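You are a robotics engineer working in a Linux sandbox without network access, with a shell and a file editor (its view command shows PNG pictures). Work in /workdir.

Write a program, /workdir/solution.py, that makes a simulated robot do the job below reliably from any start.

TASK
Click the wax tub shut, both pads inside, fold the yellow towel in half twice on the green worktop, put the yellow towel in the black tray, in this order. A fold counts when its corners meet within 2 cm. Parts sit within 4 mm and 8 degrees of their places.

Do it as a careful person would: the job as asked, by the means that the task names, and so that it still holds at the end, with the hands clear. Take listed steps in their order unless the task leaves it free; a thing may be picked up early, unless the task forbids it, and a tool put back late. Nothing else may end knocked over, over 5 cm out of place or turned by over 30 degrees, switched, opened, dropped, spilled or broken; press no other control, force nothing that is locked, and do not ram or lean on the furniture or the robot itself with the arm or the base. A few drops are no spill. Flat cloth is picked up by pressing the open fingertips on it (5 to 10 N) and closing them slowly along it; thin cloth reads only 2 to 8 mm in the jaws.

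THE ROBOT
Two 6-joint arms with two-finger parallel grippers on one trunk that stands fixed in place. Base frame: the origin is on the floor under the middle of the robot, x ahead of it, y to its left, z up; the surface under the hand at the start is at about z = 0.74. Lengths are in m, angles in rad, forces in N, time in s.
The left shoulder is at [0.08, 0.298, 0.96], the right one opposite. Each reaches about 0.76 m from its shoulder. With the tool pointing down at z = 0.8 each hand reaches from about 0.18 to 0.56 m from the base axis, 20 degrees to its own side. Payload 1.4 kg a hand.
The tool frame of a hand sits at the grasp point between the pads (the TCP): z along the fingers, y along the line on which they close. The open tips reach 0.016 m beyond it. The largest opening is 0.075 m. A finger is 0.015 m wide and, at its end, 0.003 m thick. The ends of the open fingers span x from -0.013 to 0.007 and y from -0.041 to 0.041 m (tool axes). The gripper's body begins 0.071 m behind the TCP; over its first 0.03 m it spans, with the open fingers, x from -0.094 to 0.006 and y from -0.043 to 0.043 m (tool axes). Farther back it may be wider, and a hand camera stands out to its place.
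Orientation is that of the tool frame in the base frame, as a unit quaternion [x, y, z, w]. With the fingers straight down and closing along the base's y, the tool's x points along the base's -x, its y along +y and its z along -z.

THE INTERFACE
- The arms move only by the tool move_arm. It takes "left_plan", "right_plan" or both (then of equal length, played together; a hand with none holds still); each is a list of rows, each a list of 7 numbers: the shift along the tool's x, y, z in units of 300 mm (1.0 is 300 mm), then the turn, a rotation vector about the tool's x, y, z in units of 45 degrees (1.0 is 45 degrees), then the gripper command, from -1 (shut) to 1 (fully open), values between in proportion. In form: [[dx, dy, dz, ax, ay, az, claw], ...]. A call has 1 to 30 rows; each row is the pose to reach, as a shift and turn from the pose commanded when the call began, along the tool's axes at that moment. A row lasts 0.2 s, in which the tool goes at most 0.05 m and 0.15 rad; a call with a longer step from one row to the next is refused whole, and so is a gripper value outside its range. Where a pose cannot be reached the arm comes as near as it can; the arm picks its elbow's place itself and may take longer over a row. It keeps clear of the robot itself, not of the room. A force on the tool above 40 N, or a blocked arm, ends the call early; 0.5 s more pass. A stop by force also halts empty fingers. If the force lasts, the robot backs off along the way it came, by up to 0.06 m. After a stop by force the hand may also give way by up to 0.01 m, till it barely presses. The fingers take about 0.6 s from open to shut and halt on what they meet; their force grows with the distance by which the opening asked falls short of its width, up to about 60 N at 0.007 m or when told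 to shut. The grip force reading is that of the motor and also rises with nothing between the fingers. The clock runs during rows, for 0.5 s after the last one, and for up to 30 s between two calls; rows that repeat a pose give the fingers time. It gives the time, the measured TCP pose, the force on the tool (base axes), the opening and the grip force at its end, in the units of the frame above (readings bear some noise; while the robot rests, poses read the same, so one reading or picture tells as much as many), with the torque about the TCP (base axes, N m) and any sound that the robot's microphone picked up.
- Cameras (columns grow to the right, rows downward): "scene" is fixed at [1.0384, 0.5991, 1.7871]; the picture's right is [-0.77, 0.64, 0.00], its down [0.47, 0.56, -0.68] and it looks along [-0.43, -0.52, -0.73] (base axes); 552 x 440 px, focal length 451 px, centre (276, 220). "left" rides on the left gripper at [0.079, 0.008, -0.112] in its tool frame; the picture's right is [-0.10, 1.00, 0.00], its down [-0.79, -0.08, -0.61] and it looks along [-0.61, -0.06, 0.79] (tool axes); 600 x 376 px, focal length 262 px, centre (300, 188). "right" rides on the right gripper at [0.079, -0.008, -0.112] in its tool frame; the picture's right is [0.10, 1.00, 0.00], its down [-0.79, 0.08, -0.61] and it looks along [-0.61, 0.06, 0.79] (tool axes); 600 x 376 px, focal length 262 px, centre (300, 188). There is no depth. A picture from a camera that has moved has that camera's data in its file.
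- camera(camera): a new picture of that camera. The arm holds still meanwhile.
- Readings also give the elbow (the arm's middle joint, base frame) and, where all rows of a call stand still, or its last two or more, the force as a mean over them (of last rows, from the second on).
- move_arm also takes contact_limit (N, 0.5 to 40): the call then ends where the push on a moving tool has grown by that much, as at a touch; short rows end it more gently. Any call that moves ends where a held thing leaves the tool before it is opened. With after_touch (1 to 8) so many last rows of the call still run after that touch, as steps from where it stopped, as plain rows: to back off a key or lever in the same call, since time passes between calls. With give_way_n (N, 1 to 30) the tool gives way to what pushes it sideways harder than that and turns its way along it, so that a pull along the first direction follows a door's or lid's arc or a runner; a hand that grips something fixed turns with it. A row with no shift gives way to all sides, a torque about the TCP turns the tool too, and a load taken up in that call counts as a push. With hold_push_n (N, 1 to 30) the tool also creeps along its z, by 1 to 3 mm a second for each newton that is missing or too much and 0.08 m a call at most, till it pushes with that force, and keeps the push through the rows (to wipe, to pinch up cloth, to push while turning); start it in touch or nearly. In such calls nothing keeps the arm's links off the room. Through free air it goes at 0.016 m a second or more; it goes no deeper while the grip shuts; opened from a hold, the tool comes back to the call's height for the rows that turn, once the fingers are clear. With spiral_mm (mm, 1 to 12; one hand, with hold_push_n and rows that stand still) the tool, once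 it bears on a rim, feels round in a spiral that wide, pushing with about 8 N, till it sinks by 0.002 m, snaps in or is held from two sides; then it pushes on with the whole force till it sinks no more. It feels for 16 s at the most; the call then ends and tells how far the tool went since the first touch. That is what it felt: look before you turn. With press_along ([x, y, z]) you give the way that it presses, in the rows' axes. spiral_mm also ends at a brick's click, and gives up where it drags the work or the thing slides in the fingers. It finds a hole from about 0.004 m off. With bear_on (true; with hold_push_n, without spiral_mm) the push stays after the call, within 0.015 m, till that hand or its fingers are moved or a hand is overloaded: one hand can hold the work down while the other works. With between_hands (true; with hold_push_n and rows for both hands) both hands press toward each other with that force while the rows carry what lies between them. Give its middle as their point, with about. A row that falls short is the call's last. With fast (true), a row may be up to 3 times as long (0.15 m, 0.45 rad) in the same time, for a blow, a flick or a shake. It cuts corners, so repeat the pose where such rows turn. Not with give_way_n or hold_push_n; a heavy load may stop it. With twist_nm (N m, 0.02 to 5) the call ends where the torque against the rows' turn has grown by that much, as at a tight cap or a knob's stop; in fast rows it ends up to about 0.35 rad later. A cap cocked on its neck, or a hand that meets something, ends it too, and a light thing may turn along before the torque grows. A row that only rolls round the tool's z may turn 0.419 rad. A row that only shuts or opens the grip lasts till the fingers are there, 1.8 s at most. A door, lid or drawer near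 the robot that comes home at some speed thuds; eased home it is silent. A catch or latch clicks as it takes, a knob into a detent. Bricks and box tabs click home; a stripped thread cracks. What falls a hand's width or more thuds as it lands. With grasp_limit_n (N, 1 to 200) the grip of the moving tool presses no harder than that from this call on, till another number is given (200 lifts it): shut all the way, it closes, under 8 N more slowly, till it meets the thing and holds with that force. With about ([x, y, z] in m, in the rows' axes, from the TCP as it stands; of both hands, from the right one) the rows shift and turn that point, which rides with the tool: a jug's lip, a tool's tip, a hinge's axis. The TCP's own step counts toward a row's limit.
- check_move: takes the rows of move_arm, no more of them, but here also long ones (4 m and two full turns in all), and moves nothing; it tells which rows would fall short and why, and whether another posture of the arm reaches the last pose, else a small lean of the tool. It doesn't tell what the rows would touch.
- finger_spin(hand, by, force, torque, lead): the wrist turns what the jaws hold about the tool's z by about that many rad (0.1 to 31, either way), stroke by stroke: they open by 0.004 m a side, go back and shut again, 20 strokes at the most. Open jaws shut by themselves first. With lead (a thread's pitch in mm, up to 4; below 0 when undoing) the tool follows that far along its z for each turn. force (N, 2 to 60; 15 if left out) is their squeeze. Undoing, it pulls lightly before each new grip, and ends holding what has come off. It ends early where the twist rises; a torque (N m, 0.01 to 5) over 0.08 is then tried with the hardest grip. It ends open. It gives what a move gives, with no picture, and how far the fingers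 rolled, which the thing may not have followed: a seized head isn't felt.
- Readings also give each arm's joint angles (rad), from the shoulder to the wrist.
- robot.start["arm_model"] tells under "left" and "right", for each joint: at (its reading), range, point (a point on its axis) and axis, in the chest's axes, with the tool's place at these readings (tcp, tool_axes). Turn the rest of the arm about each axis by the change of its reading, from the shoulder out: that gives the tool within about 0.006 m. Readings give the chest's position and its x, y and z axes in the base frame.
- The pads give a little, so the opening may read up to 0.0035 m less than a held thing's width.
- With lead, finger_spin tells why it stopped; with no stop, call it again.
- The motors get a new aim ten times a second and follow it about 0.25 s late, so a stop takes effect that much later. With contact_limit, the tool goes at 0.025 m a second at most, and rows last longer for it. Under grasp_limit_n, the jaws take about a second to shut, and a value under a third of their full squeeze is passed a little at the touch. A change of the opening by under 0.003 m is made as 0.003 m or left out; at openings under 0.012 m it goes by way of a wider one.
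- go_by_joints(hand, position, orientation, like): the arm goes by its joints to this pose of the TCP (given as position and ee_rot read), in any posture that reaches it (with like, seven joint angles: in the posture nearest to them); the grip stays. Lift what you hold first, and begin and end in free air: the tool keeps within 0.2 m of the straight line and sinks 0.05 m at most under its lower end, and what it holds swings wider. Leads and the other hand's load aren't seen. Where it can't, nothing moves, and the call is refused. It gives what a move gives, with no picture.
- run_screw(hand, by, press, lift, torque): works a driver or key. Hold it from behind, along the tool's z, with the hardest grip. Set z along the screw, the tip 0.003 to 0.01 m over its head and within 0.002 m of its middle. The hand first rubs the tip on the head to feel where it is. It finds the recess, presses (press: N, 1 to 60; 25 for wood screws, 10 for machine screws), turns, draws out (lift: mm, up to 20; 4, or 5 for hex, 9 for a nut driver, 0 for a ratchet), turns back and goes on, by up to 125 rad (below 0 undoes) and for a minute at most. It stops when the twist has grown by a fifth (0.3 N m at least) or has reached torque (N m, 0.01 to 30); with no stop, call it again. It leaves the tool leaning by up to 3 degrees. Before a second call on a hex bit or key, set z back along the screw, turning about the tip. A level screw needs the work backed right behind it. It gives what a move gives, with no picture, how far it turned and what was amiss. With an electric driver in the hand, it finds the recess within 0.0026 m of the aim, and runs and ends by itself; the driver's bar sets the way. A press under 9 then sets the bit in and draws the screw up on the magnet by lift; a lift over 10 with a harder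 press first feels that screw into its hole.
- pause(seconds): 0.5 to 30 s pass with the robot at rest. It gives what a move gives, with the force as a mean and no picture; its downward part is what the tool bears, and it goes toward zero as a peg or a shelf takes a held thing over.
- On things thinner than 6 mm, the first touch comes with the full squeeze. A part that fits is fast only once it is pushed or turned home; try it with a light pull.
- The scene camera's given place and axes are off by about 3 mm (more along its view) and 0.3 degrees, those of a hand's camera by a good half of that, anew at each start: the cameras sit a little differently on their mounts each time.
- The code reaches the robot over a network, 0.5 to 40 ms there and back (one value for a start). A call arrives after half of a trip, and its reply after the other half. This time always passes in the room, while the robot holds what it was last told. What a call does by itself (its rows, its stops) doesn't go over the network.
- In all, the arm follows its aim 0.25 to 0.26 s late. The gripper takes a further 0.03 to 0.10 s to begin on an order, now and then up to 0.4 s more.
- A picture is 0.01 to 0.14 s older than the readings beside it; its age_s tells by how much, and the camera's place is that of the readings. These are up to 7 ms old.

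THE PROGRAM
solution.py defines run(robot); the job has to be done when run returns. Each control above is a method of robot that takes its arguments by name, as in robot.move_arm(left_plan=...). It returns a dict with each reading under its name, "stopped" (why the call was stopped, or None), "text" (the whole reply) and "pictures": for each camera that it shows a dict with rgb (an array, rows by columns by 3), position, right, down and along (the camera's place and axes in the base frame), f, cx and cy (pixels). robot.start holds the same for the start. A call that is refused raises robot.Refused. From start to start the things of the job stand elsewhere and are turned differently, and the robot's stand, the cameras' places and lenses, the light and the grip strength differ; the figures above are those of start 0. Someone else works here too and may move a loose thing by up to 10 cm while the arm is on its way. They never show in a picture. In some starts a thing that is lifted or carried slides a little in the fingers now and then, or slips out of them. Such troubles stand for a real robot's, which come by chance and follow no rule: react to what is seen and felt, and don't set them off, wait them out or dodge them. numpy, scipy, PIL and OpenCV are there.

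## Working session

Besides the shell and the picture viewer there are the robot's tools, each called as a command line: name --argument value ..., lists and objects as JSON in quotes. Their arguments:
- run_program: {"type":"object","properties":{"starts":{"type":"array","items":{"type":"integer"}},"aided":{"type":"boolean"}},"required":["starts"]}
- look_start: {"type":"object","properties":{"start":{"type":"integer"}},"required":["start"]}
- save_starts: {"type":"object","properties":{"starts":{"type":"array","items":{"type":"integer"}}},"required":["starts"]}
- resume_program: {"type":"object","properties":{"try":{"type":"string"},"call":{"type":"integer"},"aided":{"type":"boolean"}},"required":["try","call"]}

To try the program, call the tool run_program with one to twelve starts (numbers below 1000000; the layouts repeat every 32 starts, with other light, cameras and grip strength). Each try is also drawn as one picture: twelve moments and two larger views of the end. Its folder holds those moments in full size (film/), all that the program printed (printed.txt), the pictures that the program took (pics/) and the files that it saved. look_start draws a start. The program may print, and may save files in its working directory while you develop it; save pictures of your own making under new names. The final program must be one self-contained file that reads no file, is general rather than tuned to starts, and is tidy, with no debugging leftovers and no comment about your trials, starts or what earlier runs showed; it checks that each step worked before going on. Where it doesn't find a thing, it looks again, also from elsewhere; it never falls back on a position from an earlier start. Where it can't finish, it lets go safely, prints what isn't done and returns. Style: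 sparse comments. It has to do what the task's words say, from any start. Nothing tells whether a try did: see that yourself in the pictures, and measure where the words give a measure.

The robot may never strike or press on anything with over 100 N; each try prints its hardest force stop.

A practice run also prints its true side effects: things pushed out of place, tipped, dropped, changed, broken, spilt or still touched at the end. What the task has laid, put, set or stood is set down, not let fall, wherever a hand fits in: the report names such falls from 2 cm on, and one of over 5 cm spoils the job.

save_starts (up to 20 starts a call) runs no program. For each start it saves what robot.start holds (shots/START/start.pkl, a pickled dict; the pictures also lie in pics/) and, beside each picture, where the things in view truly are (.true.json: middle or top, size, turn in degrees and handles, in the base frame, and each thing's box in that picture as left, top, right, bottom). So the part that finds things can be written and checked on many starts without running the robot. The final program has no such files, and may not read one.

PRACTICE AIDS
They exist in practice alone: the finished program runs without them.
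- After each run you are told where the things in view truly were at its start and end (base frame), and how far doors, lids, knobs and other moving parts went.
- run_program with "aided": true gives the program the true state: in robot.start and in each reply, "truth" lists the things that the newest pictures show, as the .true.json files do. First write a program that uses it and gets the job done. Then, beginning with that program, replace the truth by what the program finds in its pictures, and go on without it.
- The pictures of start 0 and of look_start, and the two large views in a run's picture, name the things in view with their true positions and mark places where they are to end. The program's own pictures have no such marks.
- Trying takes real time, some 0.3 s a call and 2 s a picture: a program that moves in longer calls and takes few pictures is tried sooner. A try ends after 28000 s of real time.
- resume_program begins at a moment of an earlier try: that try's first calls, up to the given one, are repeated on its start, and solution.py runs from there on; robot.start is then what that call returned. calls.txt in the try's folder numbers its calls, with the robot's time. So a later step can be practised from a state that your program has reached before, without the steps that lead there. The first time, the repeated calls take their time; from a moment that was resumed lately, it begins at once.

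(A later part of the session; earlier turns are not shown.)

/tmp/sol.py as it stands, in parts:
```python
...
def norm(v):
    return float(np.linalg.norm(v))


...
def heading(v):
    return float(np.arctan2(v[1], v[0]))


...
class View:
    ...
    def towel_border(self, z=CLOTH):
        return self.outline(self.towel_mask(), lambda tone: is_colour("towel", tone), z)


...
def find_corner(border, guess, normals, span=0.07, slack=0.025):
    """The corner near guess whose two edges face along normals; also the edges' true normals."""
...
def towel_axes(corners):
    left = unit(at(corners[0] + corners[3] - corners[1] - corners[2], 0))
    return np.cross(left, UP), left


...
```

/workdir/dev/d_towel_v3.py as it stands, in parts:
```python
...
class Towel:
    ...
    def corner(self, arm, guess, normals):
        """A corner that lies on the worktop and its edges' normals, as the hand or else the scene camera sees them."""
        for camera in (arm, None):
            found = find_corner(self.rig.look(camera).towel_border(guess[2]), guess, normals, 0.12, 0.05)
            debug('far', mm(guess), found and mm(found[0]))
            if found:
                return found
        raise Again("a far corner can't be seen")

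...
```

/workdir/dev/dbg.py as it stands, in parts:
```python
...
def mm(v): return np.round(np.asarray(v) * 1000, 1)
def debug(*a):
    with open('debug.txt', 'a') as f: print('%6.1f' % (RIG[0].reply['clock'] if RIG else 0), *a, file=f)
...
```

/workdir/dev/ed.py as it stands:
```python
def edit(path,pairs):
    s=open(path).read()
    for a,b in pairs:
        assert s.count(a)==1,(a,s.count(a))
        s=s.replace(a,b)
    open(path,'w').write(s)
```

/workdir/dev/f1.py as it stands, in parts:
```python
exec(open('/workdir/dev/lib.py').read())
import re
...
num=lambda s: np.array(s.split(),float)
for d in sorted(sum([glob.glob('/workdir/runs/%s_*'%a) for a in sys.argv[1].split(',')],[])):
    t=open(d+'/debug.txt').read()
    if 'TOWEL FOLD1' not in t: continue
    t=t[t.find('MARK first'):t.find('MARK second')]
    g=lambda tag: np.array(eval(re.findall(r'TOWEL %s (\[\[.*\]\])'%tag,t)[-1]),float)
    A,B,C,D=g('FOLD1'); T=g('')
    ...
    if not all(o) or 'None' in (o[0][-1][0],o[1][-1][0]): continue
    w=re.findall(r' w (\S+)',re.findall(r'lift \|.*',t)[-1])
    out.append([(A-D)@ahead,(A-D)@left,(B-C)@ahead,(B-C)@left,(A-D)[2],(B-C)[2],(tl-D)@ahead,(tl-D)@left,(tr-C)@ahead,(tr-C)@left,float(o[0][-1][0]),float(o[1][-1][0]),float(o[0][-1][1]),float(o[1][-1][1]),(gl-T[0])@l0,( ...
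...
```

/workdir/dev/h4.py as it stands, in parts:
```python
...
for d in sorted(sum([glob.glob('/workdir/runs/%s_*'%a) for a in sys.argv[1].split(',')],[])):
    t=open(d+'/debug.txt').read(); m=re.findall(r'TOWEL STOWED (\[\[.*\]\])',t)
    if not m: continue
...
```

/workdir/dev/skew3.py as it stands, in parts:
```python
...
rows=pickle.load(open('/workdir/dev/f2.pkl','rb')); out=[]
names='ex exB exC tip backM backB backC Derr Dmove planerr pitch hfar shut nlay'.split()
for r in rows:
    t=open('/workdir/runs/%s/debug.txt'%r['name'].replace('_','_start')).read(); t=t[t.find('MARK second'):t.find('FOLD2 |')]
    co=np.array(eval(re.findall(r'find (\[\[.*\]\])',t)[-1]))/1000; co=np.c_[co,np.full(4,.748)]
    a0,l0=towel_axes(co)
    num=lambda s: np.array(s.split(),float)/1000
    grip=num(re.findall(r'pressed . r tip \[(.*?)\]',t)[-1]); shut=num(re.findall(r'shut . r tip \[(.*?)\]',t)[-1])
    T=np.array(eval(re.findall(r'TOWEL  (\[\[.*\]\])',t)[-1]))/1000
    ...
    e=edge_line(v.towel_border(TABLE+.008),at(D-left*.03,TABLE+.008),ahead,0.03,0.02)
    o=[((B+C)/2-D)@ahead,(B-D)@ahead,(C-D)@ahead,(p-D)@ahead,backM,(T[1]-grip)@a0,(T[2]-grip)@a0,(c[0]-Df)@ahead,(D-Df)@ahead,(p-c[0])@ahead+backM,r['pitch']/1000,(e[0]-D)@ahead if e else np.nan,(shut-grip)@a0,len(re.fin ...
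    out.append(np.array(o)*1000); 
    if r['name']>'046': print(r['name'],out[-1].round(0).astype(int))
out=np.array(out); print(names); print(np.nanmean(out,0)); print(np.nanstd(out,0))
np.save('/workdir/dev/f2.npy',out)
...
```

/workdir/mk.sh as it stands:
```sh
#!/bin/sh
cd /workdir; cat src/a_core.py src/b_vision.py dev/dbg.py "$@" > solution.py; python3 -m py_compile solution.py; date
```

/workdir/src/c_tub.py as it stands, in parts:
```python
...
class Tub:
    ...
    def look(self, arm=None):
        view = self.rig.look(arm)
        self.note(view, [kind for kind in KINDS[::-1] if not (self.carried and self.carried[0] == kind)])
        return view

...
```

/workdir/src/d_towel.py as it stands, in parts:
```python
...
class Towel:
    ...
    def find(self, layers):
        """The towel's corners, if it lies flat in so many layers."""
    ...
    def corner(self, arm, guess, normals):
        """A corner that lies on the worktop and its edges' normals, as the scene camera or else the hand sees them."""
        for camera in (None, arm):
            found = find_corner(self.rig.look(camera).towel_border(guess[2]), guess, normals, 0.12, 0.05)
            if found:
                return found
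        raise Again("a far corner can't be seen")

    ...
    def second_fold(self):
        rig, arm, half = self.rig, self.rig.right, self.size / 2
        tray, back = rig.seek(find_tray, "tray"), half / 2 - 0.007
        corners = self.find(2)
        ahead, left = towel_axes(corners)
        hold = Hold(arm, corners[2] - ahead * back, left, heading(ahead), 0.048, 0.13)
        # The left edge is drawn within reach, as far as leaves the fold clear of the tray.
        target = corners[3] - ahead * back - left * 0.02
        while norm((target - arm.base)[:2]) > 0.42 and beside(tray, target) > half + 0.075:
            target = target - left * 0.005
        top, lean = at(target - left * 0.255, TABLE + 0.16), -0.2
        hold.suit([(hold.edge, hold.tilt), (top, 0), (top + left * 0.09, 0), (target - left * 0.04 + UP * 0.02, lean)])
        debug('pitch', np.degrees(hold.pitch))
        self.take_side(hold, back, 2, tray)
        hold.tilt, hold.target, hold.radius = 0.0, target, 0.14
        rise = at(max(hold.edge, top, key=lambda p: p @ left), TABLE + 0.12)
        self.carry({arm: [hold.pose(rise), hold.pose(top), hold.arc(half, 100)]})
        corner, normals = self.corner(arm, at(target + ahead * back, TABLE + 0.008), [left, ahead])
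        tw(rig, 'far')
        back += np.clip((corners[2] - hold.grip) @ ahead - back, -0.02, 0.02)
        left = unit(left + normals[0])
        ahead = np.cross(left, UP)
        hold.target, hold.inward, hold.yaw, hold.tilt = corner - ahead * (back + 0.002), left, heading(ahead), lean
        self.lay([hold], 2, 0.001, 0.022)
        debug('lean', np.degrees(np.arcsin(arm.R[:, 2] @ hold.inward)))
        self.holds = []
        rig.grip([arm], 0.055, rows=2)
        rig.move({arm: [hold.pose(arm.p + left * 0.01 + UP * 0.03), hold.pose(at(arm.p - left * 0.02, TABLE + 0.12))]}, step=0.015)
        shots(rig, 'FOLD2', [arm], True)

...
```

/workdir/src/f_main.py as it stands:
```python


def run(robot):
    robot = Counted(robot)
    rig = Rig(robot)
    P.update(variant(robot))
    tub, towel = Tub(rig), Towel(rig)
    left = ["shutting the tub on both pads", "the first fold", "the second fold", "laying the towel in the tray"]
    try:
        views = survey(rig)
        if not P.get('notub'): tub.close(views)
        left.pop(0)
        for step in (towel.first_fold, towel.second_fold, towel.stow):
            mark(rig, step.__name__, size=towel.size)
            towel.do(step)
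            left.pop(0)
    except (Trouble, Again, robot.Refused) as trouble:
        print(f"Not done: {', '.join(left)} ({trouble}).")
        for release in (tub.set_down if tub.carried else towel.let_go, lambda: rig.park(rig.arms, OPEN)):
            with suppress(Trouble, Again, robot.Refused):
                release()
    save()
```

```bash
cd /workdir && cat > dev/sd.py <<'EOF'
exec(open('/workdir/dev/lib.py').read())
import re
names='yaw trav dxA dyA dxB dyB dxC dyC exB exC eyB eyC lxC lyC oxC oyC w pitch gx'.split(); out=[]
num=lambda s: np.array(s.split(),float)
for d in sorted(sum([glob.glob('/workdir/runs/%s_*'%a) for a in sys.argv[1].split(',')],[])):
    t=open(d+'/debug.txt').read()
    if 'TOWEL STOWED' not in t: continue
    t=t[t.find('MARK stow'):]
    g=lambda tag: np.array(eval(re.findall(r'TOWEL %s (\[\[.*\]\])'%tag,t)[-1]),float)
    co=np.array(eval(re.findall(r'find (\[\[.*\]\])',t)[-1]))/1000; co=np.c_[co,np.full(4,.748)]
    ahead,left=towel_axes(co)
    F,S,Li,O=g(''),g('STOWED'),g('lift'),g('over')
    e=lambda X,ax: (X-X[3])@ax.T
    f=e(F,np.array([ahead,left])); li=e(Li,np.array([ahead,left]))-f; s=e(S,np.eye(3)[:2])-f; o=e(O,np.eye(3)[:2])-f
    tip=lambda tag: num(re.findall(tag+r' . r tip \[(.*?)\]',t)[-1])
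    w=float(re.findall(r' w (\S+)',re.findall(r'lift \|.*',t)[-1])[0])
    out.append([np.degrees(heading(ahead)),(tip('over')-tip('lift'))[0],*s[0],*s[1],*s[2],f[1,0],f[2,0],f[1,1],f[2,1],*li[2],*o[2],w,0,(tip('pressed')-F[3])@ahead])
    print(d.split('/')[-1][9:],' '.join('%4.0f'%x for x in out[-1]))
out=np.array(out); print('   ',' '.join('%4s'%n for n in names)); print('   ',' '.join('%4.0f'%x for x in out.mean(0))); print('   ',' '.join('%4.1f'%x for x in out.std(0)))
def reg(y,cols):
    X=np.c_[out[:,[names.index(c) for c in cols]],np.ones(len(out))]; Y=out[:,names.index(y)]
    b=np.linalg.lstsq(X,Y,rcond=None)[0]; print(y,dict(zip(cols+['1'],b.round(2).tolist())),'std',Y.std().round(1),'res',(Y-X@b).std().round(1),len(Y))
for y in ('dxB','dxC'):
    reg(y,['yaw']); reg(y,['yaw','trav']); reg(y,['ex'+y[-1]]); reg(y,['yaw','trav','ex'+y[-1]]); reg(y,['yaw','trav','ex'+y[-1],'gx'])
for y in ('dyB','dyC'): reg(y,['yaw','trav','ey'+y[-1],'exC','w'])
EOF
python3 dev/sd.py 058,059
```

```text
160    4   35    1   -3    4   -1    7   -1    0   -3    5   -7    1   -0    7    1   12    0  -92
161    8   33    1   -6    5   -4    8   -7   -9   -8   15    4    1    1    8   -5   12    0  -93
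162    5   36    4   -3    9   -3   11   -6   -7   -7   11    1    2   -1   11   -2   15    0  -93
163   10   15    1   -1    9   -1    9   -1   -8   -8    7   -7    0    1    9    1   13    0  -94
164    8   32   -1    1    4    2   12   -5   -7  -14    9    4    1    1   12   -2   11    0  -94
166    5   41    1   -0   13   -1   17   -9  -17  -11   22    7    0    1   17  -10   13    0  -98
167    3   20    3   -1    4    0    9   -3    5    2    1   -7    1   -0    8   -1   13    0  -79
168    8   40    1    3    3    4    7    2  -13  -11   11   -4    1    1    7    5   13    0  -97
169    2  -67    3   -2    5   -2    8   -2    1   -0    4   -7    0    1    7   -2   11    0  -90
170   -0  -50    4   -5    7   -3   10   -4   -4   -5    5   -9    2    1   11   -1   14    0  -98
171    7  -24    5   -5    8   -3   10   -5   -1   -5    8   -3    2    1    9    0   14    0  -93
165    5  -91    4   -5    7   -7   12   -7   -0   -6   10   -1    1    1   12   -6   12    0  -88
166    6   50    3   -0   14   -2   14   -3  -16  -11    6  -10    1   -0   14   -1   13    0 -101
172   10  -11   -0   -1   15  -15   16  -18  -20  -31    6   -1   -0   -1   17  -15   12    0 -111
173    2   60    0    2    6   -2   13   -4   -4  -15    6   -7    1    1   13   -2   14    0 -102
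174    6  -28   -0    1   -1    0    2   -5    1   -6   10    2   -2   -3    2   -1   11    0  -93
175   14  -74    1   -1    4   -3   13   -4  -13  -24   13    1    1   -0   13    0   14    0 -107
176    1  -10    2   -2    7   -2    9   -3  -10   -9    5   -8    1    1   10   -0   13    0  -91
177    3   61    1    0    3   -1    4   -0   -3   -3    1  -15    1    1    4    2   12    0  -97
178    1  -22    2   -0    4    0    7   -1    1   -2    4   -7    1   -0    6    1   13    0  -90
179   10   27    1   -2    3   -2    5    1   -8   -7   18    1    0    1    4    6   13    0  -92
180    5  -27    2   -1    6   -1    9   -1   -6   -6    9   -8    1    1    8    3   13    0  -91
181    7  -13    2  -12    4  -15    9  -20   -4   -8   13    3   -0   -1    8  -17   11    0  -94
     yaw trav  dxA  dyA  dxB  dyB  dxC  dyC  exB  exC  eyB  eyC  lxC  lyC  oxC  oyC    w pitch   gx
       6    1    2   -2    6   -3   10   -5   -6   -9    9   -3    1    0   10   -2   13    0  -95
     3.4 43.2  1.5  3.1  3.8  4.3  3.6  5.1  6.4  7.1  5.0  5.4  0.9  1.0  3.8  5.4  1.0  0.0  6.5
dxB {'yaw': 0.1, '1': 5.6} std 3.8 res 3.8 23
dxB {'yaw': 0.1, 'trav': 0.01, '1': 5.58} std 3.8 res 3.7 23
dxB {'exB': -0.38, '1': 3.85} std 3.8 res 2.9 23
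dxB {'yaw': -0.37, 'trav': -0.01, 'exB': -0.49, '1': 5.27} std 3.8 res 2.7 23
dxB {'yaw': -0.37, 'trav': -0.01, 'exB': -0.51, 'gx': 0.02, '1': 7.31} std 3.8 res 2.7 23
dxC {'yaw': 0.16, '1': 8.78} std 3.6 res 3.6 23
dxC {'yaw': 0.16, 'trav': -0.0, '1': 8.79} std 3.6 res 3.6 23
dxC {'exC': -0.3, '1': 7.07} std 3.6 res 2.9 23
dxC {'yaw': -0.33, 'trav': -0.0, 'exC': -0.39, '1': 8.12} std 3.6 res 2.8 23
dxC {'yaw': -0.36, 'trav': -0.0, 'exC': -0.51, 'gx': 0.14, '1': 20.39} std 3.6 res 2.7 23
dyB {'yaw': 0.22, 'trav': 0.03, 'eyB': -0.04, 'exC': 0.3, 'w': 1.16, '1': -15.57} std 4.3 res 3.5 23
dyC {'yaw': 0.57, 'trav': 0.01, 'eyC': -0.42, 'exC': 0.39, 'w': 1.39, '1': -23.51} std 5.1 res 3.6 23
```

```bash
cd /workdir && python3 - <<'EOF'
s=open('dev/skew3.py').read()
s=s.replace("Dmove planerr pitch hfar shut nlay","Dmove planerr pitch dev shut nlay")
s=s.replace("(e[0]-D)@ahead if e else np.nan","(num(re.findall(r'approach right \\[.*?\\] \\[(.*?)\\]',t)[-1])-grip)@a0")
s=s.replace("    if r['name']>'046': print(r['name'],out[-1].round(0).astype(int))\n","")
s=s[:s.find("for y in")]+"""for y in ('exB','exC','backB','backC'):
    reg(y,['tip']); reg(y,['tip','dev']); reg(y,['tip','dev','shut']); reg(y,['dev'])
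out=out[-36:]; print(np.nanmean(out,0)); print(np.nanstd(out,0))
for y in ('exB','exC'):
    reg(y,['tip']); reg(y,['tip','dev']); reg(y,['tip','dev','shut','pitch'])
"""
open('dev/skew3.py','w').write(s)
EOF
python3 dev/skew3.py
```

```text
['ex', 'exB', 'exC', 'tip', 'backM', 'backB', 'backC', 'Derr', 'Dmove', 'planerr', 'pitch', 'dev', 'shut', 'nlay']
[ -7.2  -5.7  -8.7 -87.7  87.7  87.9  83.    3.    0.   -3.    5.5   3.7  -2.    1.4]
[5.9 6.6 6.3 5.3 4.2 4.  5.3 3.3 0.3 3.8 6.4 1.2 2.3 0.8]
exB {'tip': 1.04, '1': 85.64} res 3.5 71
exB {'tip': 1.1, 'dev': 0.84, '1': 87.41} res 3.4 71
exB {'tip': 1.13, 'dev': 1.06, 'shut': -0.29, '1': 89.08} res 3.4 71
exB {'dev': -0.57, '1': -3.57} res 6.5 71
exC {'tip': 0.77, '1': 58.79} res 4.8 71
exC {'tip': 0.76, 'dev': -0.18, '1': 58.41} res 4.8 71
exC {'tip': 0.7, 'dev': -0.55, 'shut': 0.48, '1': 55.63} res 4.7 71
exC {'dev': -1.16, '1': -4.41} res 6.2 71
backB {'tip': -0.19, '1': 71.08} res 3.9 71
backB {'tip': -0.06, 'dev': 2.03, '1': 75.33} res 3.1 71
backB {'tip': -0.05, 'dev': 2.1, 'shut': -0.1, '1': 75.92} res 3.1 71
backB {'dev': 2.1, '1': 80.15} res 3.1 71
backC {'tip': -0.37, '1': 50.71} res 4.9 71
backC {'tip': -0.33, 'dev': 0.59, '1': 51.96} res 4.9 71
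backC {'tip': -0.44, 'dev': -0.1, 'shut': 0.91, '1': 46.71} res 4.5 71
backC {'dev': 1.02, '1': 79.28} res 5.1 71
[ -7.7  -6.7  -8.6 -88.   87.5  87.7  84.1   3.1   0.   -3.6   5.2   3.7  -1.7   1.3]
[5.7 6.5 5.9 4.4 3.8 4.3 4.8 3.4 0.4 1.9 6.4 1.  2.2 0.5]
exB {'tip': 1.18, '1': 97.08} res 3.9 36
exB {'tip': 1.25, 'dev': 1.13, '1': 99.41} res 3.7 36
exB {'tip': 1.27, 'dev': 1.74, 'shut': -0.04, 'pitch': -0.21, '1': 99.77} res 3.5 36
exC {'tip': 0.8, '1': 62.07} res 4.7 36
exC {'tip': 0.83, 'dev': 0.46, '1': 63.01} res 4.7 36
exC {'tip': 0.62, 'dev': 0.91, 'shut': 1.25, 'pitch': -0.51, '1': 47.44} res 4.2 36
```

```bash
cd /workdir && python3 - <<'EOF'
exec(open('dev/ed.py').read())
edit('src/d_towel.py', [("""as the scene camera or else the hand sees them.\"\"\"
        for camera in (None, arm):
            found = find_corner(self.rig.look(camera).towel_border(guess[2]), guess, normals, 0.12, 0.05)
""", """as the hand or else the scene camera sees them.\"\"\"
        debug('corner scene', arm.name, mm((find_corner(self.rig.look().towel_border(guess[2]), guess, normals, 0.12, 0.05) or [np.zeros(3)])[0]))
        for camera in (arm, None):
            found = find_corner(self.rig.look(camera).towel_border(guess[2]), guess, normals, 0.12, 0.05)
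            debug('corner hand', arm.name, found and mm(found[0]))
"""),
("        back += np.clip((corners[2] - hold.grip) @ ahead - back, -0.02, 0.02)\n", ""),
("corner - ahead * (back + 0.002)", "corner - ahead * (back - 0.002)"),
("hold.tilt, hold.target, hold.radius = 0.0, target, 0.14", "hold.tilt, hold.target, hold.radius = 0.0, target, 0.138")])
EOF
echo "{'all': {'notub': 1}}" > dev/variants.txt; ./mk.sh src/c_tub.py src/d_towel.py src/e_survey.py src/f_main.py
```

```text
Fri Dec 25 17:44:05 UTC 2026
```

run_program --starts '[172,175,179,166,173,182,183,184,185,186,187,188]' --aided true

```text
start 172: the program ran to its end; ended at 131 s after 106 calls; force stops 0; side effects: none; picture: runs/060_start172/film.png
truly, at the start (base frame, m): wax tub middle [0.291, 0.423, 0.772], turned 179.0 degrees; wax pad middle [0.339, 0.567, 0.748], turned 116.0 degrees; wax pad middle [0.33, 0.327, 0.748], turned -132.0 degrees; tub lid middle [0.546, 0.355, 0.747], turned 164.0 degrees; yellow towel middle [0.479, 0.054, 0.744], its own corners [[0.289, 0.209, 0.744], [0.315, -0.134, 0.743], [0.671, -0.109, 0.745], [0.641, 0.245, 0.744]], 98% lying open; green worktop top [0.552, 0.05, 0.74], turned -90.0 degrees; black tray top [0.41, -0.3, 0.744], turned -90.0 degrees; black tray middle [0.41, -0.3, 0.76], turned -90.0 degrees
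truly, at the end (base frame, m): wax tub middle [0.291, 0.423, 0.772], turned 179.0 degrees; wax pad middle [0.339, 0.567, 0.748], turned 116.0 degrees; wax pad middle [0.33, 0.327, 0.748], turned -132.0 degrees; tub lid middle [0.546, 0.355, 0.747], turned 164.0 degrees; yellow towel middle [0.414, -0.3, 0.756], its own corners [[0.491, -0.214, 0.752], [0.506, -0.215, 0.748], [0.506, -0.227, 0.763], [0.489, -0.21, 0.747]], 27% lying open; green worktop top [0.552, 0.05, 0.74], turned -90.0 degrees; black tray top [0.41, -0.3, 0.744], turned -90.0 degrees; black tray middle [0.41, -0.3, 0.76], turned -90.0 degrees

start 175: the program ran to its end; ended at 129 s after 103 calls; force stops 0; side effects: none; picture: runs/060_start175/film.png
truly, at the start (base frame, m): wax tub middle [0.274, 0.189, 0.772], turned -72.0 degrees; wax pad middle [0.563, 0.268, 0.748], turned 122.0 degrees; wax pad middle [0.241, 0.109, 0.748], turned -9.0 degrees; tub lid middle [0.316, 0.079, 0.747], turned -176.0 degrees; yellow towel middle [0.492, -0.143, 0.744], its own corners [[0.287, -0.008, 0.744], [0.347, -0.346, 0.743], [0.699, -0.286, 0.745], [0.634, 0.064, 0.744]], 98% lying open; green worktop top [0.502, -0.15, 0.74], turned -90.0 degrees; black tray top [0.36, -0.5, 0.744], turned -90.0 degrees; black tray middle [0.36, -0.5, 0.76], turned -90.0 degrees
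truly, at the end (base frame, m): wax tub middle [0.274, 0.189, 0.772], turned -72.0 degrees; wax pad middle [0.563, 0.268, 0.748], turned 122.0 degrees; wax pad middle [0.241, 0.109, 0.748], turned -9.0 degrees; tub lid middle [0.316, 0.079, 0.747], turned -176.0 degrees; yellow towel middle [0.367, -0.499, 0.756], its own corners [[0.454, -0.421, 0.752], [0.459, -0.416, 0.755], [0.459, -0.428, 0.765], [0.455, -0.419, 0.747]], 26% lying open; green worktop top [0.502, -0.15, 0.74], turned -90.0 degrees; black tray top [0.36, -0.5, 0.744], turned -90.0 degrees; black tray middle [0.36, -0.5, 0.76], turned -90.0 degrees; red tray middle [0.26, 0.76, 0.753], turned -90.0 degrees

start 179: the program ran to its end; ended at 123 s after 105 calls; force stops 0; side effects: none; picture: runs/060_start179/film.png
truly, at the start (base frame, m): wax tub middle [0.488, 0.405, 0.772], turned 141.0 degrees; wax pad middle [0.659, 0.239, 0.748], turned 0.0 degrees; wax pad middle [0.575, 0.167, 0.748], turned 83.0 degrees; tub lid middle [0.394, 0.114, 0.747], turned 21.0 degrees; yellow towel middle [0.594, -0.083, 0.744], its own corners [[0.394, 0.059, 0.744], [0.442, -0.281, 0.743], [0.796, -0.234, 0.745], [0.744, 0.118, 0.744]], 98% lying open; green worktop top [0.652, -0.1, 0.74], turned -90.0 degrees; black tray top [0.51, -0.45, 0.744], turned -90.0 degrees
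truly, at the end (base frame, m): wax tub middle [0.488, 0.405, 0.772], turned 141.0 degrees; wax pad middle [0.659, 0.239, 0.748], turned 0.0 degrees; wax pad middle [0.575, 0.167, 0.748], turned 83.0 degrees; tub lid middle [0.394, 0.114, 0.747], turned 21.0 degrees; yellow towel middle [0.512, -0.457, 0.756], its own corners [[0.589, -0.374, 0.752], [0.607, -0.374, 0.747], [0.613, -0.388, 0.756], [0.588, -0.374, 0.747]], 28% lying open; green worktop top [0.652, -0.1, 0.74], turned -90.0 degrees; black tray top [0.51, -0.45, 0.744], turned -90.0 degrees; black tray middle [0.51, -0.45, 0.76], turned -90.0 degrees

start 166: the program ran to its end; ended at 128 s after 104 calls; force stops 0; side effects: none; picture: runs/060_start166/film.png
truly, at the start (base frame, m): wax tub middle [0.393, 0.368, 0.772], turned -162.0 degrees; wax pad middle [0.691, 0.274, 0.748], turned 167.0 degrees; wax pad middle [0.41, 0.271, 0.748], turned 81.0 degrees; tub lid middle [0.443, 0.183, 0.747], turned 58.0 degrees; yellow towel middle [0.58, -0.044, 0.744], its own corners [[0.381, 0.1, 0.744], [0.426, -0.24, 0.743], [0.781, -0.196, 0.745], [0.731, 0.156, 0.744]], 98% lying open; green worktop top [0.652, -0.05, 0.74], turned -90.0 degrees; black tray top [0.51, -0.4, 0.744], turned -90.0 degrees
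truly, at the end (base frame, m): wax tub middle [0.393, 0.368, 0.772], turned -162.0 degrees; wax pad middle [0.691, 0.274, 0.748], turned 167.0 degrees; wax pad middle [0.41, 0.271, 0.748], turned 81.0 degrees; tub lid middle [0.443, 0.183, 0.747], turned 58.0 degrees; yellow towel middle [0.512, -0.404, 0.756], its own corners [[0.598, -0.333, 0.752], [0.609, -0.322, 0.747], [0.613, -0.335, 0.764], [0.596, -0.331, 0.747]], 28% lying open; green worktop top [0.652, -0.05, 0.74], turned -90.0 degrees; black tray top [0.51, -0.4, 0.744], turned -90.0 degrees; black tray middle [0.51, -0.4, 0.76], turned -90.0 degrees

start 173: the program ran to its end; ended at 116 s after 101 calls; force stops 0; side effects: none; picture: runs/060_start173/film.png
truly, at the start (base frame, m): wax tub middle [0.321, 0.298, 0.772], turned 103.0 degrees; wax pad middle [0.533, 0.477, 0.748], turned 91.0 degrees; wax pad middle [0.515, 0.34, 0.748], turned 45.0 degrees; tub lid middle [0.343, 0.492, 0.747], turned -7.0 degrees; yellow towel middle [0.552, 0.073, 0.744], its own corners [[0.38, 0.248, 0.744], [0.368, -0.095, 0.743], [0.725, -0.111, 0.745], [0.734, 0.245, 0.744]], 98% lying open; green worktop top [0.602, 0.05, 0.74], turned -90.0 degrees; black tray top [0.46, -0.3, 0.744], turned -90.0 degrees; black tray middle [0.46, -0.3, 0.76], turned -90.0 degrees
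truly, at the end (base frame, m): wax tub middle [0.321, 0.298, 0.772], turned 103.0 degrees; wax pad middle [0.533, 0.477, 0.748], turned 91.0 degrees; wax pad middle [0.515, 0.34, 0.748], turned 45.0 degrees; tub lid middle [0.343, 0.492, 0.747], turned -7.0 degrees; yellow towel middle [0.464, -0.305, 0.756], its own corners [[0.541, -0.216, 0.752], [0.555, -0.218, 0.751], [0.557, -0.233, 0.761], [0.539, -0.215, 0.747]], 26% lying open; green worktop top [0.602, 0.05, 0.74], turned -90.0 degrees; black tray top [0.46, -0.3, 0.744], turned -90.0 degrees; black tray middle [0.46, -0.3, 0.76], turned -90.0 degrees

start 182: the program ran to its end; ended at 121 s after 102 calls; force stops 0; side effects: none; picture: runs/060_start182/film.png
truly, at the start (base frame, m): wax tub middle [0.308, 0.513, 0.772], turned -179.0 degrees; wax pad middle [0.348, 0.246, 0.748], turned 36.0 degrees; wax pad middle [0.491, 0.424, 0.748], turned 131.0 degrees; tub lid middle [0.335, 0.374, 0.747], turned -47.0 degrees; yellow towel middle [0.431, 0.003, 0.744], its own corners [[0.233, 0.148, 0.744], [0.276, -0.192, 0.743], [0.631, -0.151, 0.745], [0.584, 0.202, 0.744]], 98% lying open; green worktop top [0.502, 0.0, 0.74], turned -90.0 degrees; black tray top [0.36, -0.35, 0.744], turned -90.0 degrees; black tray middle [0.36, -0.35, 0.76], turned -90.0 degrees
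truly, at the end (base frame, m): wax tub middle [0.308, 0.513, 0.772], turned -179.0 degrees; wax pad middle [0.348, 0.246, 0.748], turned 36.0 degrees; wax pad middle [0.491, 0.424, 0.748], turned 131.0 degrees; tub lid middle [0.335, 0.374, 0.747], turned -47.0 degrees; yellow towel middle [0.363, -0.349, 0.756], its own corners [[0.448, -0.267, 0.752], [0.46, -0.268, 0.754], [0.46, -0.28, 0.762], [0.444, -0.263, 0.748]], 26% lying open; green worktop top [0.502, 0.0, 0.74], turned -90.0 degrees; black tray top [0.36, -0.35, 0.744], turned -90.0 degrees; black tray middle [0.36, -0.35, 0.76], turned -90.0 degrees

start 183: the program ran to its end; ended at 119 s after 102 calls; force stops 0; side effects: none; picture: runs/060_start183/film.png
truly, at the start (base frame, m): wax tub middle [0.305, 0.269, 0.772], turned 70.0 degrees; wax pad middle [0.513, 0.287, 0.748], turned 16.0 degrees; wax pad middle [0.473, 0.436, 0.748], turned 115.0 degrees; tub lid middle [0.309, 0.426, 0.747], turned -157.0 degrees; yellow towel middle [0.521, 0.004, 0.744], its own corners [[0.313, 0.134, 0.744], [0.381, -0.202, 0.743], [0.731, -0.135, 0.745], [0.659, 0.213, 0.744]], 98% lying open; green worktop top [0.552, 0.0, 0.74], turned -90.0 degrees; black tray top [0.41, -0.35, 0.744], turned -90.0 degrees; black tray middle [0.41, -0.35, 0.76], turned -90.0 degrees
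truly, at the end (base frame, m): wax tub middle [0.305, 0.269, 0.772], turned 70.0 degrees; wax pad middle [0.513, 0.287, 0.748], turned 16.0 degrees; wax pad middle [0.473, 0.436, 0.748], turned 115.0 degrees; tub lid middle [0.309, 0.426, 0.747], turned -157.0 degrees; yellow towel middle [0.408, -0.348, 0.756], its own corners [[0.488, -0.263, 0.752], [0.503, -0.268, 0.753], [0.505, -0.282, 0.76], [0.485, -0.257, 0.747]], 26% lying open; green worktop top [0.552, 0.0, 0.74], turned -90.0 degrees; black tray top [0.41, -0.35, 0.744], turned -90.0 degrees; black tray middle [0.41, -0.35, 0.76], turned -90.0 degrees

start 184: the program ran to its end; ended at 113 s after 106 calls; force stops 0; side effects: none; picture: runs/060_start184/film.png
truly, at the start (base frame, m): wax tub middle [0.499, 0.211, 0.772], turned -107.0 degrees; wax pad middle [0.4, 0.306, 0.748], turned -57.0 degrees; wax pad middle [0.279, 0.285, 0.748], turned 52.0 degrees; tub lid middle [0.35, 0.464, 0.747], turned 10.0 degrees; yellow towel middle [0.448, -0.032, 0.744], its own corners [[0.251, 0.113, 0.744], [0.293, -0.227, 0.743], [0.647, -0.186, 0.745], [0.601, 0.167, 0.744]], 98% lying open; green worktop top [0.552, -0.05, 0.74], turned -90.0 degrees; black tray top [0.41, -0.4, 0.744], turned -90.0 degrees
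truly, at the end (base frame, m): wax tub middle [0.499, 0.211, 0.772], turned -107.0 degrees; wax pad middle [0.4, 0.306, 0.748], turned -57.0 degrees; wax pad middle [0.279, 0.285, 0.748], turned 52.0 degrees; tub lid middle [0.35, 0.464, 0.747], turned 10.0 degrees; yellow towel middle [0.414, -0.395, 0.756], its own corners [[0.499, -0.31, 0.753], [0.502, -0.309, 0.758], [0.506, -0.324, 0.764], [0.499, -0.31, 0.747]], 26% lying open; green worktop top [0.552, -0.05, 0.74], turned -90.0 degrees; black tray top [0.41, -0.4, 0.744], turned -90.0 degrees; black tray middle [0.41, -0.4, 0.76], turned -90.0 degrees

start 185: the program ran to its end; ended at 119 s after 102 calls; force stops 0; side effects: none; picture: runs/060_start185/film.png
truly, at the start (base frame, m): wax tub middle [0.28, 0.436, 0.772], turned 178.0 degrees; wax pad middle [0.26, 0.353, 0.748], turned -156.0 degrees; wax pad middle [0.464, 0.279, 0.748], turned 74.0 degrees; tub lid middle [0.328, 0.258, 0.747], turned -83.0 degrees; yellow towel middle [0.516, -0.026, 0.744], its own corners [[0.319, 0.12, 0.744], [0.36, -0.22, 0.743], [0.715, -0.181, 0.745], [0.67, 0.172, 0.744]], 97% lying open; green worktop top [0.552, -0.05, 0.74], turned -90.0 degrees; black tray top [0.41, -0.4, 0.744], turned -90.0 degrees; black tray middle [0.41, -0.4, 0.76], turned -90.0 degrees
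truly, at the end (base frame, m): wax tub middle [0.28, 0.436, 0.772], turned 178.0 degrees; wax pad middle [0.26, 0.353, 0.748], turned -156.0 degrees; wax pad middle [0.464, 0.279, 0.748], turned 74.0 degrees; tub lid middle [0.328, 0.258, 0.747], turned -83.0 degrees; yellow towel middle [0.415, -0.402, 0.756], its own corners [[0.502, -0.321, 0.752], [0.509, -0.319, 0.757], [0.51, -0.332, 0.764], [0.5, -0.319, 0.747]], 26% lying open; green worktop top [0.552, -0.05, 0.74], turned -90.0 degrees; black tray top [0.41, -0.4, 0.744], turned -90.0 degrees; black tray middle [0.41, -0.4, 0.76], turned -90.0 degrees

start 186: the program ran to its end; ended at 118 s after 102 calls; force stops 0; side effects: none; picture: runs/060_start186/film.png
truly, at the start (base frame, m): wax tub middle [0.566, 0.531, 0.772], turned 18.0 degrees; wax pad middle [0.428, 0.481, 0.748], turned -167.0 degrees; wax pad middle [0.462, 0.326, 0.748], turned 41.0 degrees; tub lid middle [0.33, 0.576, 0.747], turned -132.0 degrees; yellow towel middle [0.452, 0.058, 0.744], its own corners [[0.254, 0.202, 0.744], [0.298, -0.138, 0.743], [0.652, -0.095, 0.745], [0.604, 0.258, 0.744]], 98% lying open; green worktop top [0.552, 0.05, 0.74], turned -90.0 degrees; black tray top [0.41, -0.3, 0.744], turned -90.0 degrees; black tray middle [0.41, -0.3, 0.76], turned -90.0 degrees
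truly, at the end (base frame, m): wax tub middle [0.566, 0.531, 0.772], turned 18.0 degrees; wax pad middle [0.428, 0.481, 0.748], turned -167.0 degrees; wax pad middle [0.462, 0.326, 0.748], turned 41.0 degrees; tub lid middle [0.33, 0.576, 0.747], turned -132.0 degrees; yellow towel middle [0.411, -0.3, 0.756], its own corners [[0.49, -0.212, 0.752], [0.502, -0.217, 0.749], [0.507, -0.23, 0.761], [0.486, -0.208, 0.748]], 26% lying open; green worktop top [0.552, 0.05, 0.74], turned -90.0 degrees; black tray top [0.41, -0.3, 0.744], turned -90.0 degrees; black tray middle [0.41, -0.3, 0.76], turned -90.0 degrees

start 187: the program ran to its end; ended at 113 s after 101 calls; force stops 0; side effects: none; picture: runs/060_start187/film.png
truly, at the start (base frame, m): wax tub middle [0.435, 0.223, 0.772], turned -26.0 degrees; wax pad middle [0.321, 0.062, 0.748], turned -19.0 degrees; wax pad middle [0.578, 0.117, 0.748], turned -74.0 degrees; tub lid middle [0.398, 0.321, 0.747], turned 70.0 degrees; yellow towel middle [0.509, -0.138, 0.744], its own corners [[0.297, -0.015, 0.744], [0.376, -0.349, 0.743], [0.724, -0.269, 0.745], [0.639, 0.076, 0.744]], 98% lying open; green worktop top [0.552, -0.15, 0.74], turned -90.0 degrees; black tray top [0.41, -0.5, 0.744], turned -90.0 degrees; red tray middle [0.31, 0.76, 0.753], turned -90.0 degrees; black tray middle [0.41, -0.5, 0.76], turned -90.0 degrees
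truly, at the end (base frame, m): wax tub middle [0.435, 0.223, 0.772], turned -26.0 degrees; wax pad middle [0.321, 0.062, 0.748], turned -19.0 degrees; wax pad middle [0.578, 0.117, 0.748], turned -74.0 degrees; tub lid middle [0.398, 0.321, 0.747], turned 70.0 degrees; yellow towel middle [0.411, -0.498, 0.756], its own corners [[0.493, -0.411, 0.752], [0.503, -0.411, 0.756], [0.505, -0.425, 0.762], [0.489, -0.411, 0.747]], 26% lying open; green worktop top [0.552, -0.15, 0.74], turned -90.0 degrees; black tray top [0.41, -0.5, 0.744], turned -90.0 degrees; black tray middle [0.41, -0.5, 0.76], turned -90.0 degrees

start 188: the program ran to its end; ended at 124 s after 106 calls; force stops 0; side effects: none; picture: runs/060_start188/film.png
truly, at the start (base frame, m): wax tub middle [0.417, 0.42, 0.772], turned 35.0 degrees; wax pad middle [0.484, 0.191, 0.748], turned 110.0 degrees; wax pad middle [0.418, 0.279, 0.748], turned -163.0 degrees; tub lid middle [0.345, 0.186, 0.747], turned -46.0 degrees; yellow towel middle [0.435, -0.071, 0.744], its own corners [[0.223, 0.053, 0.744], [0.301, -0.281, 0.743], [0.649, -0.204, 0.745], [0.566, 0.142, 0.744]], 98% lying open; green worktop top [0.552, -0.1, 0.74], turned -90.0 degrees; black tray top [0.41, -0.45, 0.744], turned -90.0 degrees
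truly, at the end (base frame, m): wax tub middle [0.417, 0.42, 0.772], turned 35.0 degrees; wax pad middle [0.484, 0.191, 0.748], turned 110.0 degrees; wax pad middle [0.418, 0.279, 0.748], turned -163.0 degrees; tub lid middle [0.345, 0.186, 0.747], turned -46.0 degrees; yellow towel middle [0.422, -0.452, 0.756], its own corners [[0.506, -0.371, 0.752], [0.515, -0.368, 0.751], [0.511, -0.381, 0.765], [0.507, -0.364, 0.747]], 26% lying open; green worktop top [0.552, -0.1, 0.74], turned -90.0 degrees; black tray top [0.41, -0.45, 0.744], turned -90.0 degrees; black tray middle [0.41, -0.45, 0.76], turned -90.0 degrees
```

```bash
cd /workdir && cat > dev/d2.py <<'EOF'
import sys,glob,re
import numpy as np
np.set_printoptions(precision=1,suppress=True,linewidth=200)
num=lambda s: np.array(s.split(),float)
out=[]
names='a ya b yb | sLx sLy hLx hLy sRx sRy hRx hRy | s2x s2y h2x h2y tipx exB exC eyB eyC m2 | sxB sxC syB syC mS pitch'.split()
for d in sorted(sum([glob.glob('/workdir/runs/%s_*'%a) for a in sys.argv[1].split(',')],[])):
    T=open(d+'/debug.txt').read()
    if 'TOWEL STOWED' not in T: print(d,'incomplete'); continue
    t1=T[T.find('MARK first'):T.find('MARK second')]; t2=T[T.find('MARK second'):T.find('MARK stow')]
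    g=lambda tag,t: np.array(eval(re.findall(r'TOWEL %s (\[\[.*\]\])'%tag,t)[-1]),float)[:,:2]
    F1=g('FOLD1',t1); l=F1[3]-F1[2]; l/=np.linalg.norm(l); ax=np.array([[l[1],-l[0]],l])
    def c(kind,arm,t,true,ax):
        m=re.findall(r'corner %s %s \[(.*?)\]'%(kind,arm),t)
        return (num(m[-1])[:2]-true)@ax.T if m else [np.nan]*2
    o=[*(F1[0]-F1[3])@ax.T,*(F1[1]-F1[2])@ax.T]
    for arm,k in (('left',3),('right',2)):
        for kind in ('scene','hand'): o+=list(c(kind,arm,t1,g('far',t1)[k],ax))
    F=g('FOLD2',t2); co=np.array(eval(re.findall(r'find (\[\[.*\]\])',T)[-1])); l=co[0]+co[3]-co[1]-co[2]; l/=np.linalg.norm(l); ax=np.array([[l[1],-l[0]],l])
    for kind in ('scene','hand'): o+=list(c(kind,'right',t2,F[3],ax))
    tip=num(re.findall(r'laid . r tip \[(.*?)\]',t2)[-1])[:2]
    mx=lambda X: max(np.linalg.norm(p-q) for p in X for q in X)
    e=(F-F[3])@ax.T; S=g('STOWED',T); s=S-S[3]
    o+=[((tip-F[3])@ax.T)[0],e[1,0],e[2,0],e[1,1],e[2,1],mx(F),s[1,0],s[2,0],s[1,1],s[2,1],mx(S),float(re.findall(r'pitch (\S+)',t2)[-1])]
    out.append(o); print(d.split('/')[-1][9:].rjust(4),' '.join('%3.0f'%x for x in o),' '.join(re.findall(r'overhang right \[(\S+),',t2)),'AGAIN'*('AGAIN' in T[T.find('MARK first'):]))
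out=np.array(out); print('    ',' '.join('%3s'%n for n in names if n!='|')); print('    ',' '.join('%3.0f'%x for x in np.nanmean(out,0))); print('    ',' '.join('%3.1f'%x for x in np.nanstd(out,0)))
EOF
python3 dev/d2.py 060 2>/dev/null
```

```text
 166  -1  -1   1  12  -3  -4  -6  -5  -4  -8  -1  -9  -1   1  -3   1 -86   0   4  12  -0  13  13  17   9  -4  17   0 1 15 
 172  -2   4   9  11  -3   4   2   3  -3   3  -4   1   0   9   4  13 -77  11   5   5  -5  13  17  17  -5 -17  24  20 8 
 173   2  -4   6  10  -1  -2  -1  -3  -1  -4   0  -2   1   4   6  -1 -74  14  10  -4 -18  20  16  18  -3 -18  25  12 14 
 175  -3  -4   5   9  -1  -0  -6  -4  -1  -0  -2  -3   0  -2   3  -3 -80   1  -1   5  -6  11   4   4   3  -9  12   0 43 11 
 179   0   3  -3   8   1  -1   3  -2   2  -2  -2  -1   1   1   8   3 -70  13  14   6  -7  16  19  25   0 -14  29   4 25 7 
 182  -3   3   0   8  -1   1   1  -3   0   1   1  -1   5   5   4   2 -78   5   6   3 -12  17  16  16  -5 -17  23   8 4 
 183  -3   1  -0   8  -1   0  -2  -2  -1   0  -3   2   5   3   3   0 -75   7   8  -4 -18  23  18  20 -11 -25  32   8 10 
 184  -3   3  -3   9  -3   2  -0   0   1   3  -1   3   7   6   2   3 -80  -3   1   2 -12  16   3   7   1 -14  16   4 16 
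 185  -5   2  -1   7   1   1  -1   1   1   0  -1   1   6   2   1   1 -79   1   2   5 -10  15   9  10   0 -13  16   0 5 
 186  -1   2  -2   8  -0   4   3  -1   1   2   1  -0   9   7   7   5 -77   8   7  -1 -14  17  16  21  -9 -22  30  20 16 
 187   1   1  -1   9  -3  -0  -1  -6  -1  -3   1  -2   5   3   7   1 -73   8   9  -0 -13  16  14  16   0 -14  21   0 5 
 188  -3   1  10  16  -5   2  -2   4  -3   2  -5   1   0   4  -2   7 -88   3  -9   6  -3  15   8   4  -4 -17  17   4 17 
       a  ya   b  yb sLx sLy hLx hLy sRx sRy hRx hRy s2x s2y h2x h2y tipx exB exC eyB eyC  m2 sxB sxC syB syC  mS pitch
      -2   1   2  10  -2   0  -1  -1  -1  -1  -1  -1   3   3   3   3 -78   6   5   3 -10  16  13  15  -2 -15  22   7
     1.9 2.5 4.4 2.3 1.7 2.2 2.7 2.7 1.7 3.0 2.0 2.9 3.1 2.8 3.3 4.0 5.0 5.2 5.8 4.5 5.4 3.1 5.2 6.5 5.2 5.3 6.1 7.0
```

```bash
cd /workdir && cat dev/x_stow.py; cat dev/queue.txt; for r in 040 041 042 043 044 045 047 048 049 050 051 052 053 054 055 056 057; do d=$(ls -d runs/${r}_*); echo -n "${d#runs/} "; grep -h "VARIANT" $d/debug.txt | cut -c15-120 | tr '\n' ' '; grep -h "TOWEL  \|TOWEL STOWED" $d/debug.txt | python3 -c "
import sys,re,numpy as np
L=[np.array(eval(re.search(r'\[\[.*\]\]',l)[0])) for l in sys.stdin]
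if len(L)>1:
    a,b=L[-2],L[-1]; d=(b-b[3])-(a-a[3]); print('dA',d[0,:2],'dB',d[1,:2],'dC',d[2,:2])
else: print()"; done
```

```text
def run(robot):
    rig, path = restore_any(robot)
    Q = open('/workdir/dev/queue.txt').read().strip().split('\n')
    open('/workdir/dev/queue.txt', 'w').write('\n'.join(Q[1:]))
    P.update(eval('dict(%s)' % Q[0])); debug('VARIANT', path.split('/')[-2], Q[0])
    towel = Towel(rig); towel.size = pickle.load(open(path, 'rb'))['state']['size']
    try:
        towel.do(towel.stow)
    finally:
        save()
040_start157  039_start157 pin4=1 dA [  4 -13] dB [  2 -21] dC [ 11 -25]
041_start157  039_start157 tilt4=.4,bite4=.06 dA [ 2 -1] dB [ 1 -5] dC [ 6 -7]
042_start157  039_start157 bite4=.052 dA [ 2 -7] dB [  0 -14] dC [  9 -17]
043_start148  038_start148 pin4=1 dA [ 5 -3] dB [ 11 -15] dC [ 12 -15]
044_start148  038_start148 tilt4=.4,bite4=.06 dA [0 0] dB [ 0 -2] dC [ 0 -2]
045_start148  038_start148 bite4=.052 dA [ 4 -4] dB [ 11 -12] dC [12 -9]
047_start153  046_start153 pin4=.7 dA [  4 -13] dB [ 10 -13] dC [ 10 -14]
048_start153  046_start153 in4=.003 dA [  2 -14] dB [  7 -14] dC [  7 -15]
049_start153  046_start153 bite4=.061 dA [  3 -12] dB [  8 -13] dC [  9 -15]
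050_start153  046_start153 tilt4=.1 dA [  1 -16] dB [  7 -15] dC [  8 -17]
051_start153  046_start153 tilt4=.28 dA [2 0] dB [7 1] dC [ 8 -3]
052_start159  046_start159 tilt4=.28 dA [ 2 -2] dB [ 8 -2] dC [10 -4]
053_start154  039_start154 tilt4=.28 dA [ 4 -3] dB [10 -5] dC [15 -5]
054_start157  039_start157 tilt4=.28 dA [ 2 -4] dB [ 1 -8] dC [ 10 -11]
055_start148  038_start148 tilt4=.28 dA [ 5 -5] dB [ 10 -14] dC [ 11 -12]
056_start132  046_start132 tilt4=.28 dA [ 0 -1] dB [2 1] dC [ 4 -7]
057_start151  046_start151 tilt4=.28 dA [ 2 -5] dB [12 -6] dC [18 -8]
```

```bash
cd /workdir && for r in 041 044 055; do grep -h "pressed\|shut\|lift\|over\|mid\|STOWED\|AGAIN" runs/${r}_*/debug.txt | cut -c1-150; echo; done; python3 dev/tags.py 060_start183,060_start185 "lift:right,over:right,mid:right,STOWED:right" 400 4
```

```text
 100.9 pressed | r tip [433.2 -65.3 752.2] F [-1.   0.3 10. ] w 65.7 g 0
 110.8 shut | r tip [430.5 -64.1 752. ] F [-0.6 -1.5  5. ] w 9.1 g 49
 112.2 lift | r tip [428.7 -65.4 775.4] F [ 1.2  0.1 -1.6] w 8.7 g 47
 112.2    TOWEL lift [[503, 89, 746], [518, 75, 748], [510, 67, 761], [508, 84, 743]] 0.799 0.24
 112.2 AGAIN the jaws hold too few layers
 132.2 pressed | r tip [429.1 -76.  752.2] F [ 1.7  1.6 10.3] w 65.4 g 0
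 138.3 shut | r tip [428.9 -73.  749.9] F [-0.6 -0.9  5.3] w 9.1 g 60
 139.6 lift | r tip [428.3 -73.3 778.4] F [-0.1 -0.4 -1.8] w 8.7 g 60
 139.6    TOWEL lift [[504, 77, 746], [519, 60, 746], [515, 50, 761], [509, 72, 743]] 0.808 0.24
 139.6 AGAIN the jaws hold too few layers
 158.3 pressed | r tip [429.6 -89.2 751.6] F [ 2.8  1.2 12.1] w 65.4 g 0
 163.2 pressed | r tip [428.  -90.2 746. ] F [1.2 0.7 7.6] w 15.6 g 5
 168.5 shut | r tip [428.1 -86.2 747.3] F [ 0.1 -1.8  4.9] w 9.9 g 45
 169.9 lift | r tip [428.2 -86.2 775. ] F [ 0.4  0.7 -2.1] w 9.9 g 44
 169.9    TOWEL lift [[504, 64, 746], [519, 47, 746], [516, 37, 760], [509, 59, 743]] 0.806 0.25
 175.9 over | r tip [ 353.1 -298.3  822.9] F [-3.6  1.6  0.2] w 9.5 g 44
 175.9    TOWEL over [[440, -181, 751], [455, -203, 748], [456, -214, 761], [445, -185, 747]] 0.856 0.21
 177.8 mid | r tip [ 352.5 -329.3  776.3] F [-1.   0.4  1.4] w 9.5 g 45
 177.8    TOWEL mid [[438, -184, 751], [453, -204, 748], [455, -215, 761], [442, -188, 747]] 0.808 0.24
 181.6 STOWED | r tip [ 352.2 -329.7  878.2] F [ 1.   0.2 -1.7] w 39.5 g 0
 181.6    TOWEL STOWED [[438, -183, 751], [453, -203, 748], [455, -215, 761], [442, -187, 747]] 0.775 0.27

 211.2 pressed | r tip [ 440.3 -182.7  751.8] F [-0.1  0.9 10.3] w 66.0 g 0
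 216.3 shut | r tip [ 438.2 -181.   747.7] F [-0.9 -0.7  4.8] w 8.8 g 52
 217.6 lift | r tip [ 437.3 -180.4  776.3] F [-0.9 -0.4 -2.1] w 8.5 g 50
 217.6    TOWEL lift [[507, -19, 749], [515, -29, 750], [517, -46, 761], [518, -24, 744]] 0.801 0.25
 217.6 AGAIN the jaws hold too few layers
 235.0 pressed | r tip [ 439.  -187.5  751.8] F [2.2 0.4 9.7] w 66.0 g 0
 239.7 shut | r tip [ 439.8 -182.9  750.1] F [-1.4 -0.2  2.9] w 8.5 g 53
 241.0 lift | r tip [ 438.2 -182.9  776.4] F [-0.4  0.  -1.1] w 8.5 g 53
 241.0    TOWEL lift [[506, -28, 749], [515, -40, 751], [517, -57, 762], [517, -33, 744]] 0.805 0.24
 241.0 AGAIN the jaws hold too few layers
 258.9 pressed | r tip [ 439.6 -199.1  751.8] F [ 0.9  1.  10. ] w 65.3 g 0
 268.4 shut | r tip [ 438.3 -194.4  747.8] F [-0.1 -0.2  3.1] w 8.8 g 46
 269.7 lift | r tip [ 436.7 -194.3  777.7] F [-1.1  0.7 -2. ] w 8.8 g 46
 269.7    TOWEL lift [[506, -40, 749], [515, -53, 751], [518, -70, 762], [517, -45, 744]] 0.807 0.24
 269.7 AGAIN the jaws hold too few layers
 285.1 pressed | r tip [ 438.7 -210.4  752.3] F [1.  1.7 8.5] w 65.3 g 0
 296.8 shut | r tip [ 437.3 -203.7  748. ] F [ 1.6 -1.   4.9] w 8.8 g 53
 298.1 lift | r tip [ 435.3 -203.6  775.8] F [-1.3  0.  -2.2] w 8.5 g 53
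 298.1    TOWEL lift [[506, -50, 749], [515, -63, 751], [516, -85, 762], [516, -55, 744]] 0.807 0.24
 298.1 AGAIN the jaws hold too few layers

 211.4 pressed | r tip [ 440.5 -183.5  747.3] F [ 1.   0.9 10.3] w 62.2 g 0
 216.5 shut | r tip [ 436.5 -175.4  749. ] F [-1.6 -0.3  4.5] w 12.6 g 32
 217.8 lift | r tip [ 435.9 -174.3  776.2] F [-1.3 -0.3 -2.1] w 10.9 g 53
 217.8    TOWEL lift [[507, -27, 749], [513, -33, 751], [515, -46, 762], [518, -32, 744]] 0.805 0.23
 223.5 over | r tip [ 405.1 -405.   819.7] F [-3.7  2.1 -0.7] w 10.9 g 54
 223.5    TOWEL over [[503, -300, 753], [513, -316, 749], [516, -327, 763], [509, -301, 748]] 0.851 0.2
 225.2 mid | r tip [ 398.4 -440.4  770.7] F [-1.9  1.5  0.4] w 10.9 g 52
 225.2    TOWEL mid [[500, -311, 753], [510, -326, 749], [513, -338, 763], [506, -312, 748]] 0.8 0.23
 234.1 STOWED | r tip [ 398.6 -439.6  877. ] F [-0.9  0.5 -2.3] w 40.1 g 0
 234.1    TOWEL STOWED [[500, -310, 753], [510, -325, 749], [513, -337, 762], [506, -311, 748]] 0.774 0.26
```

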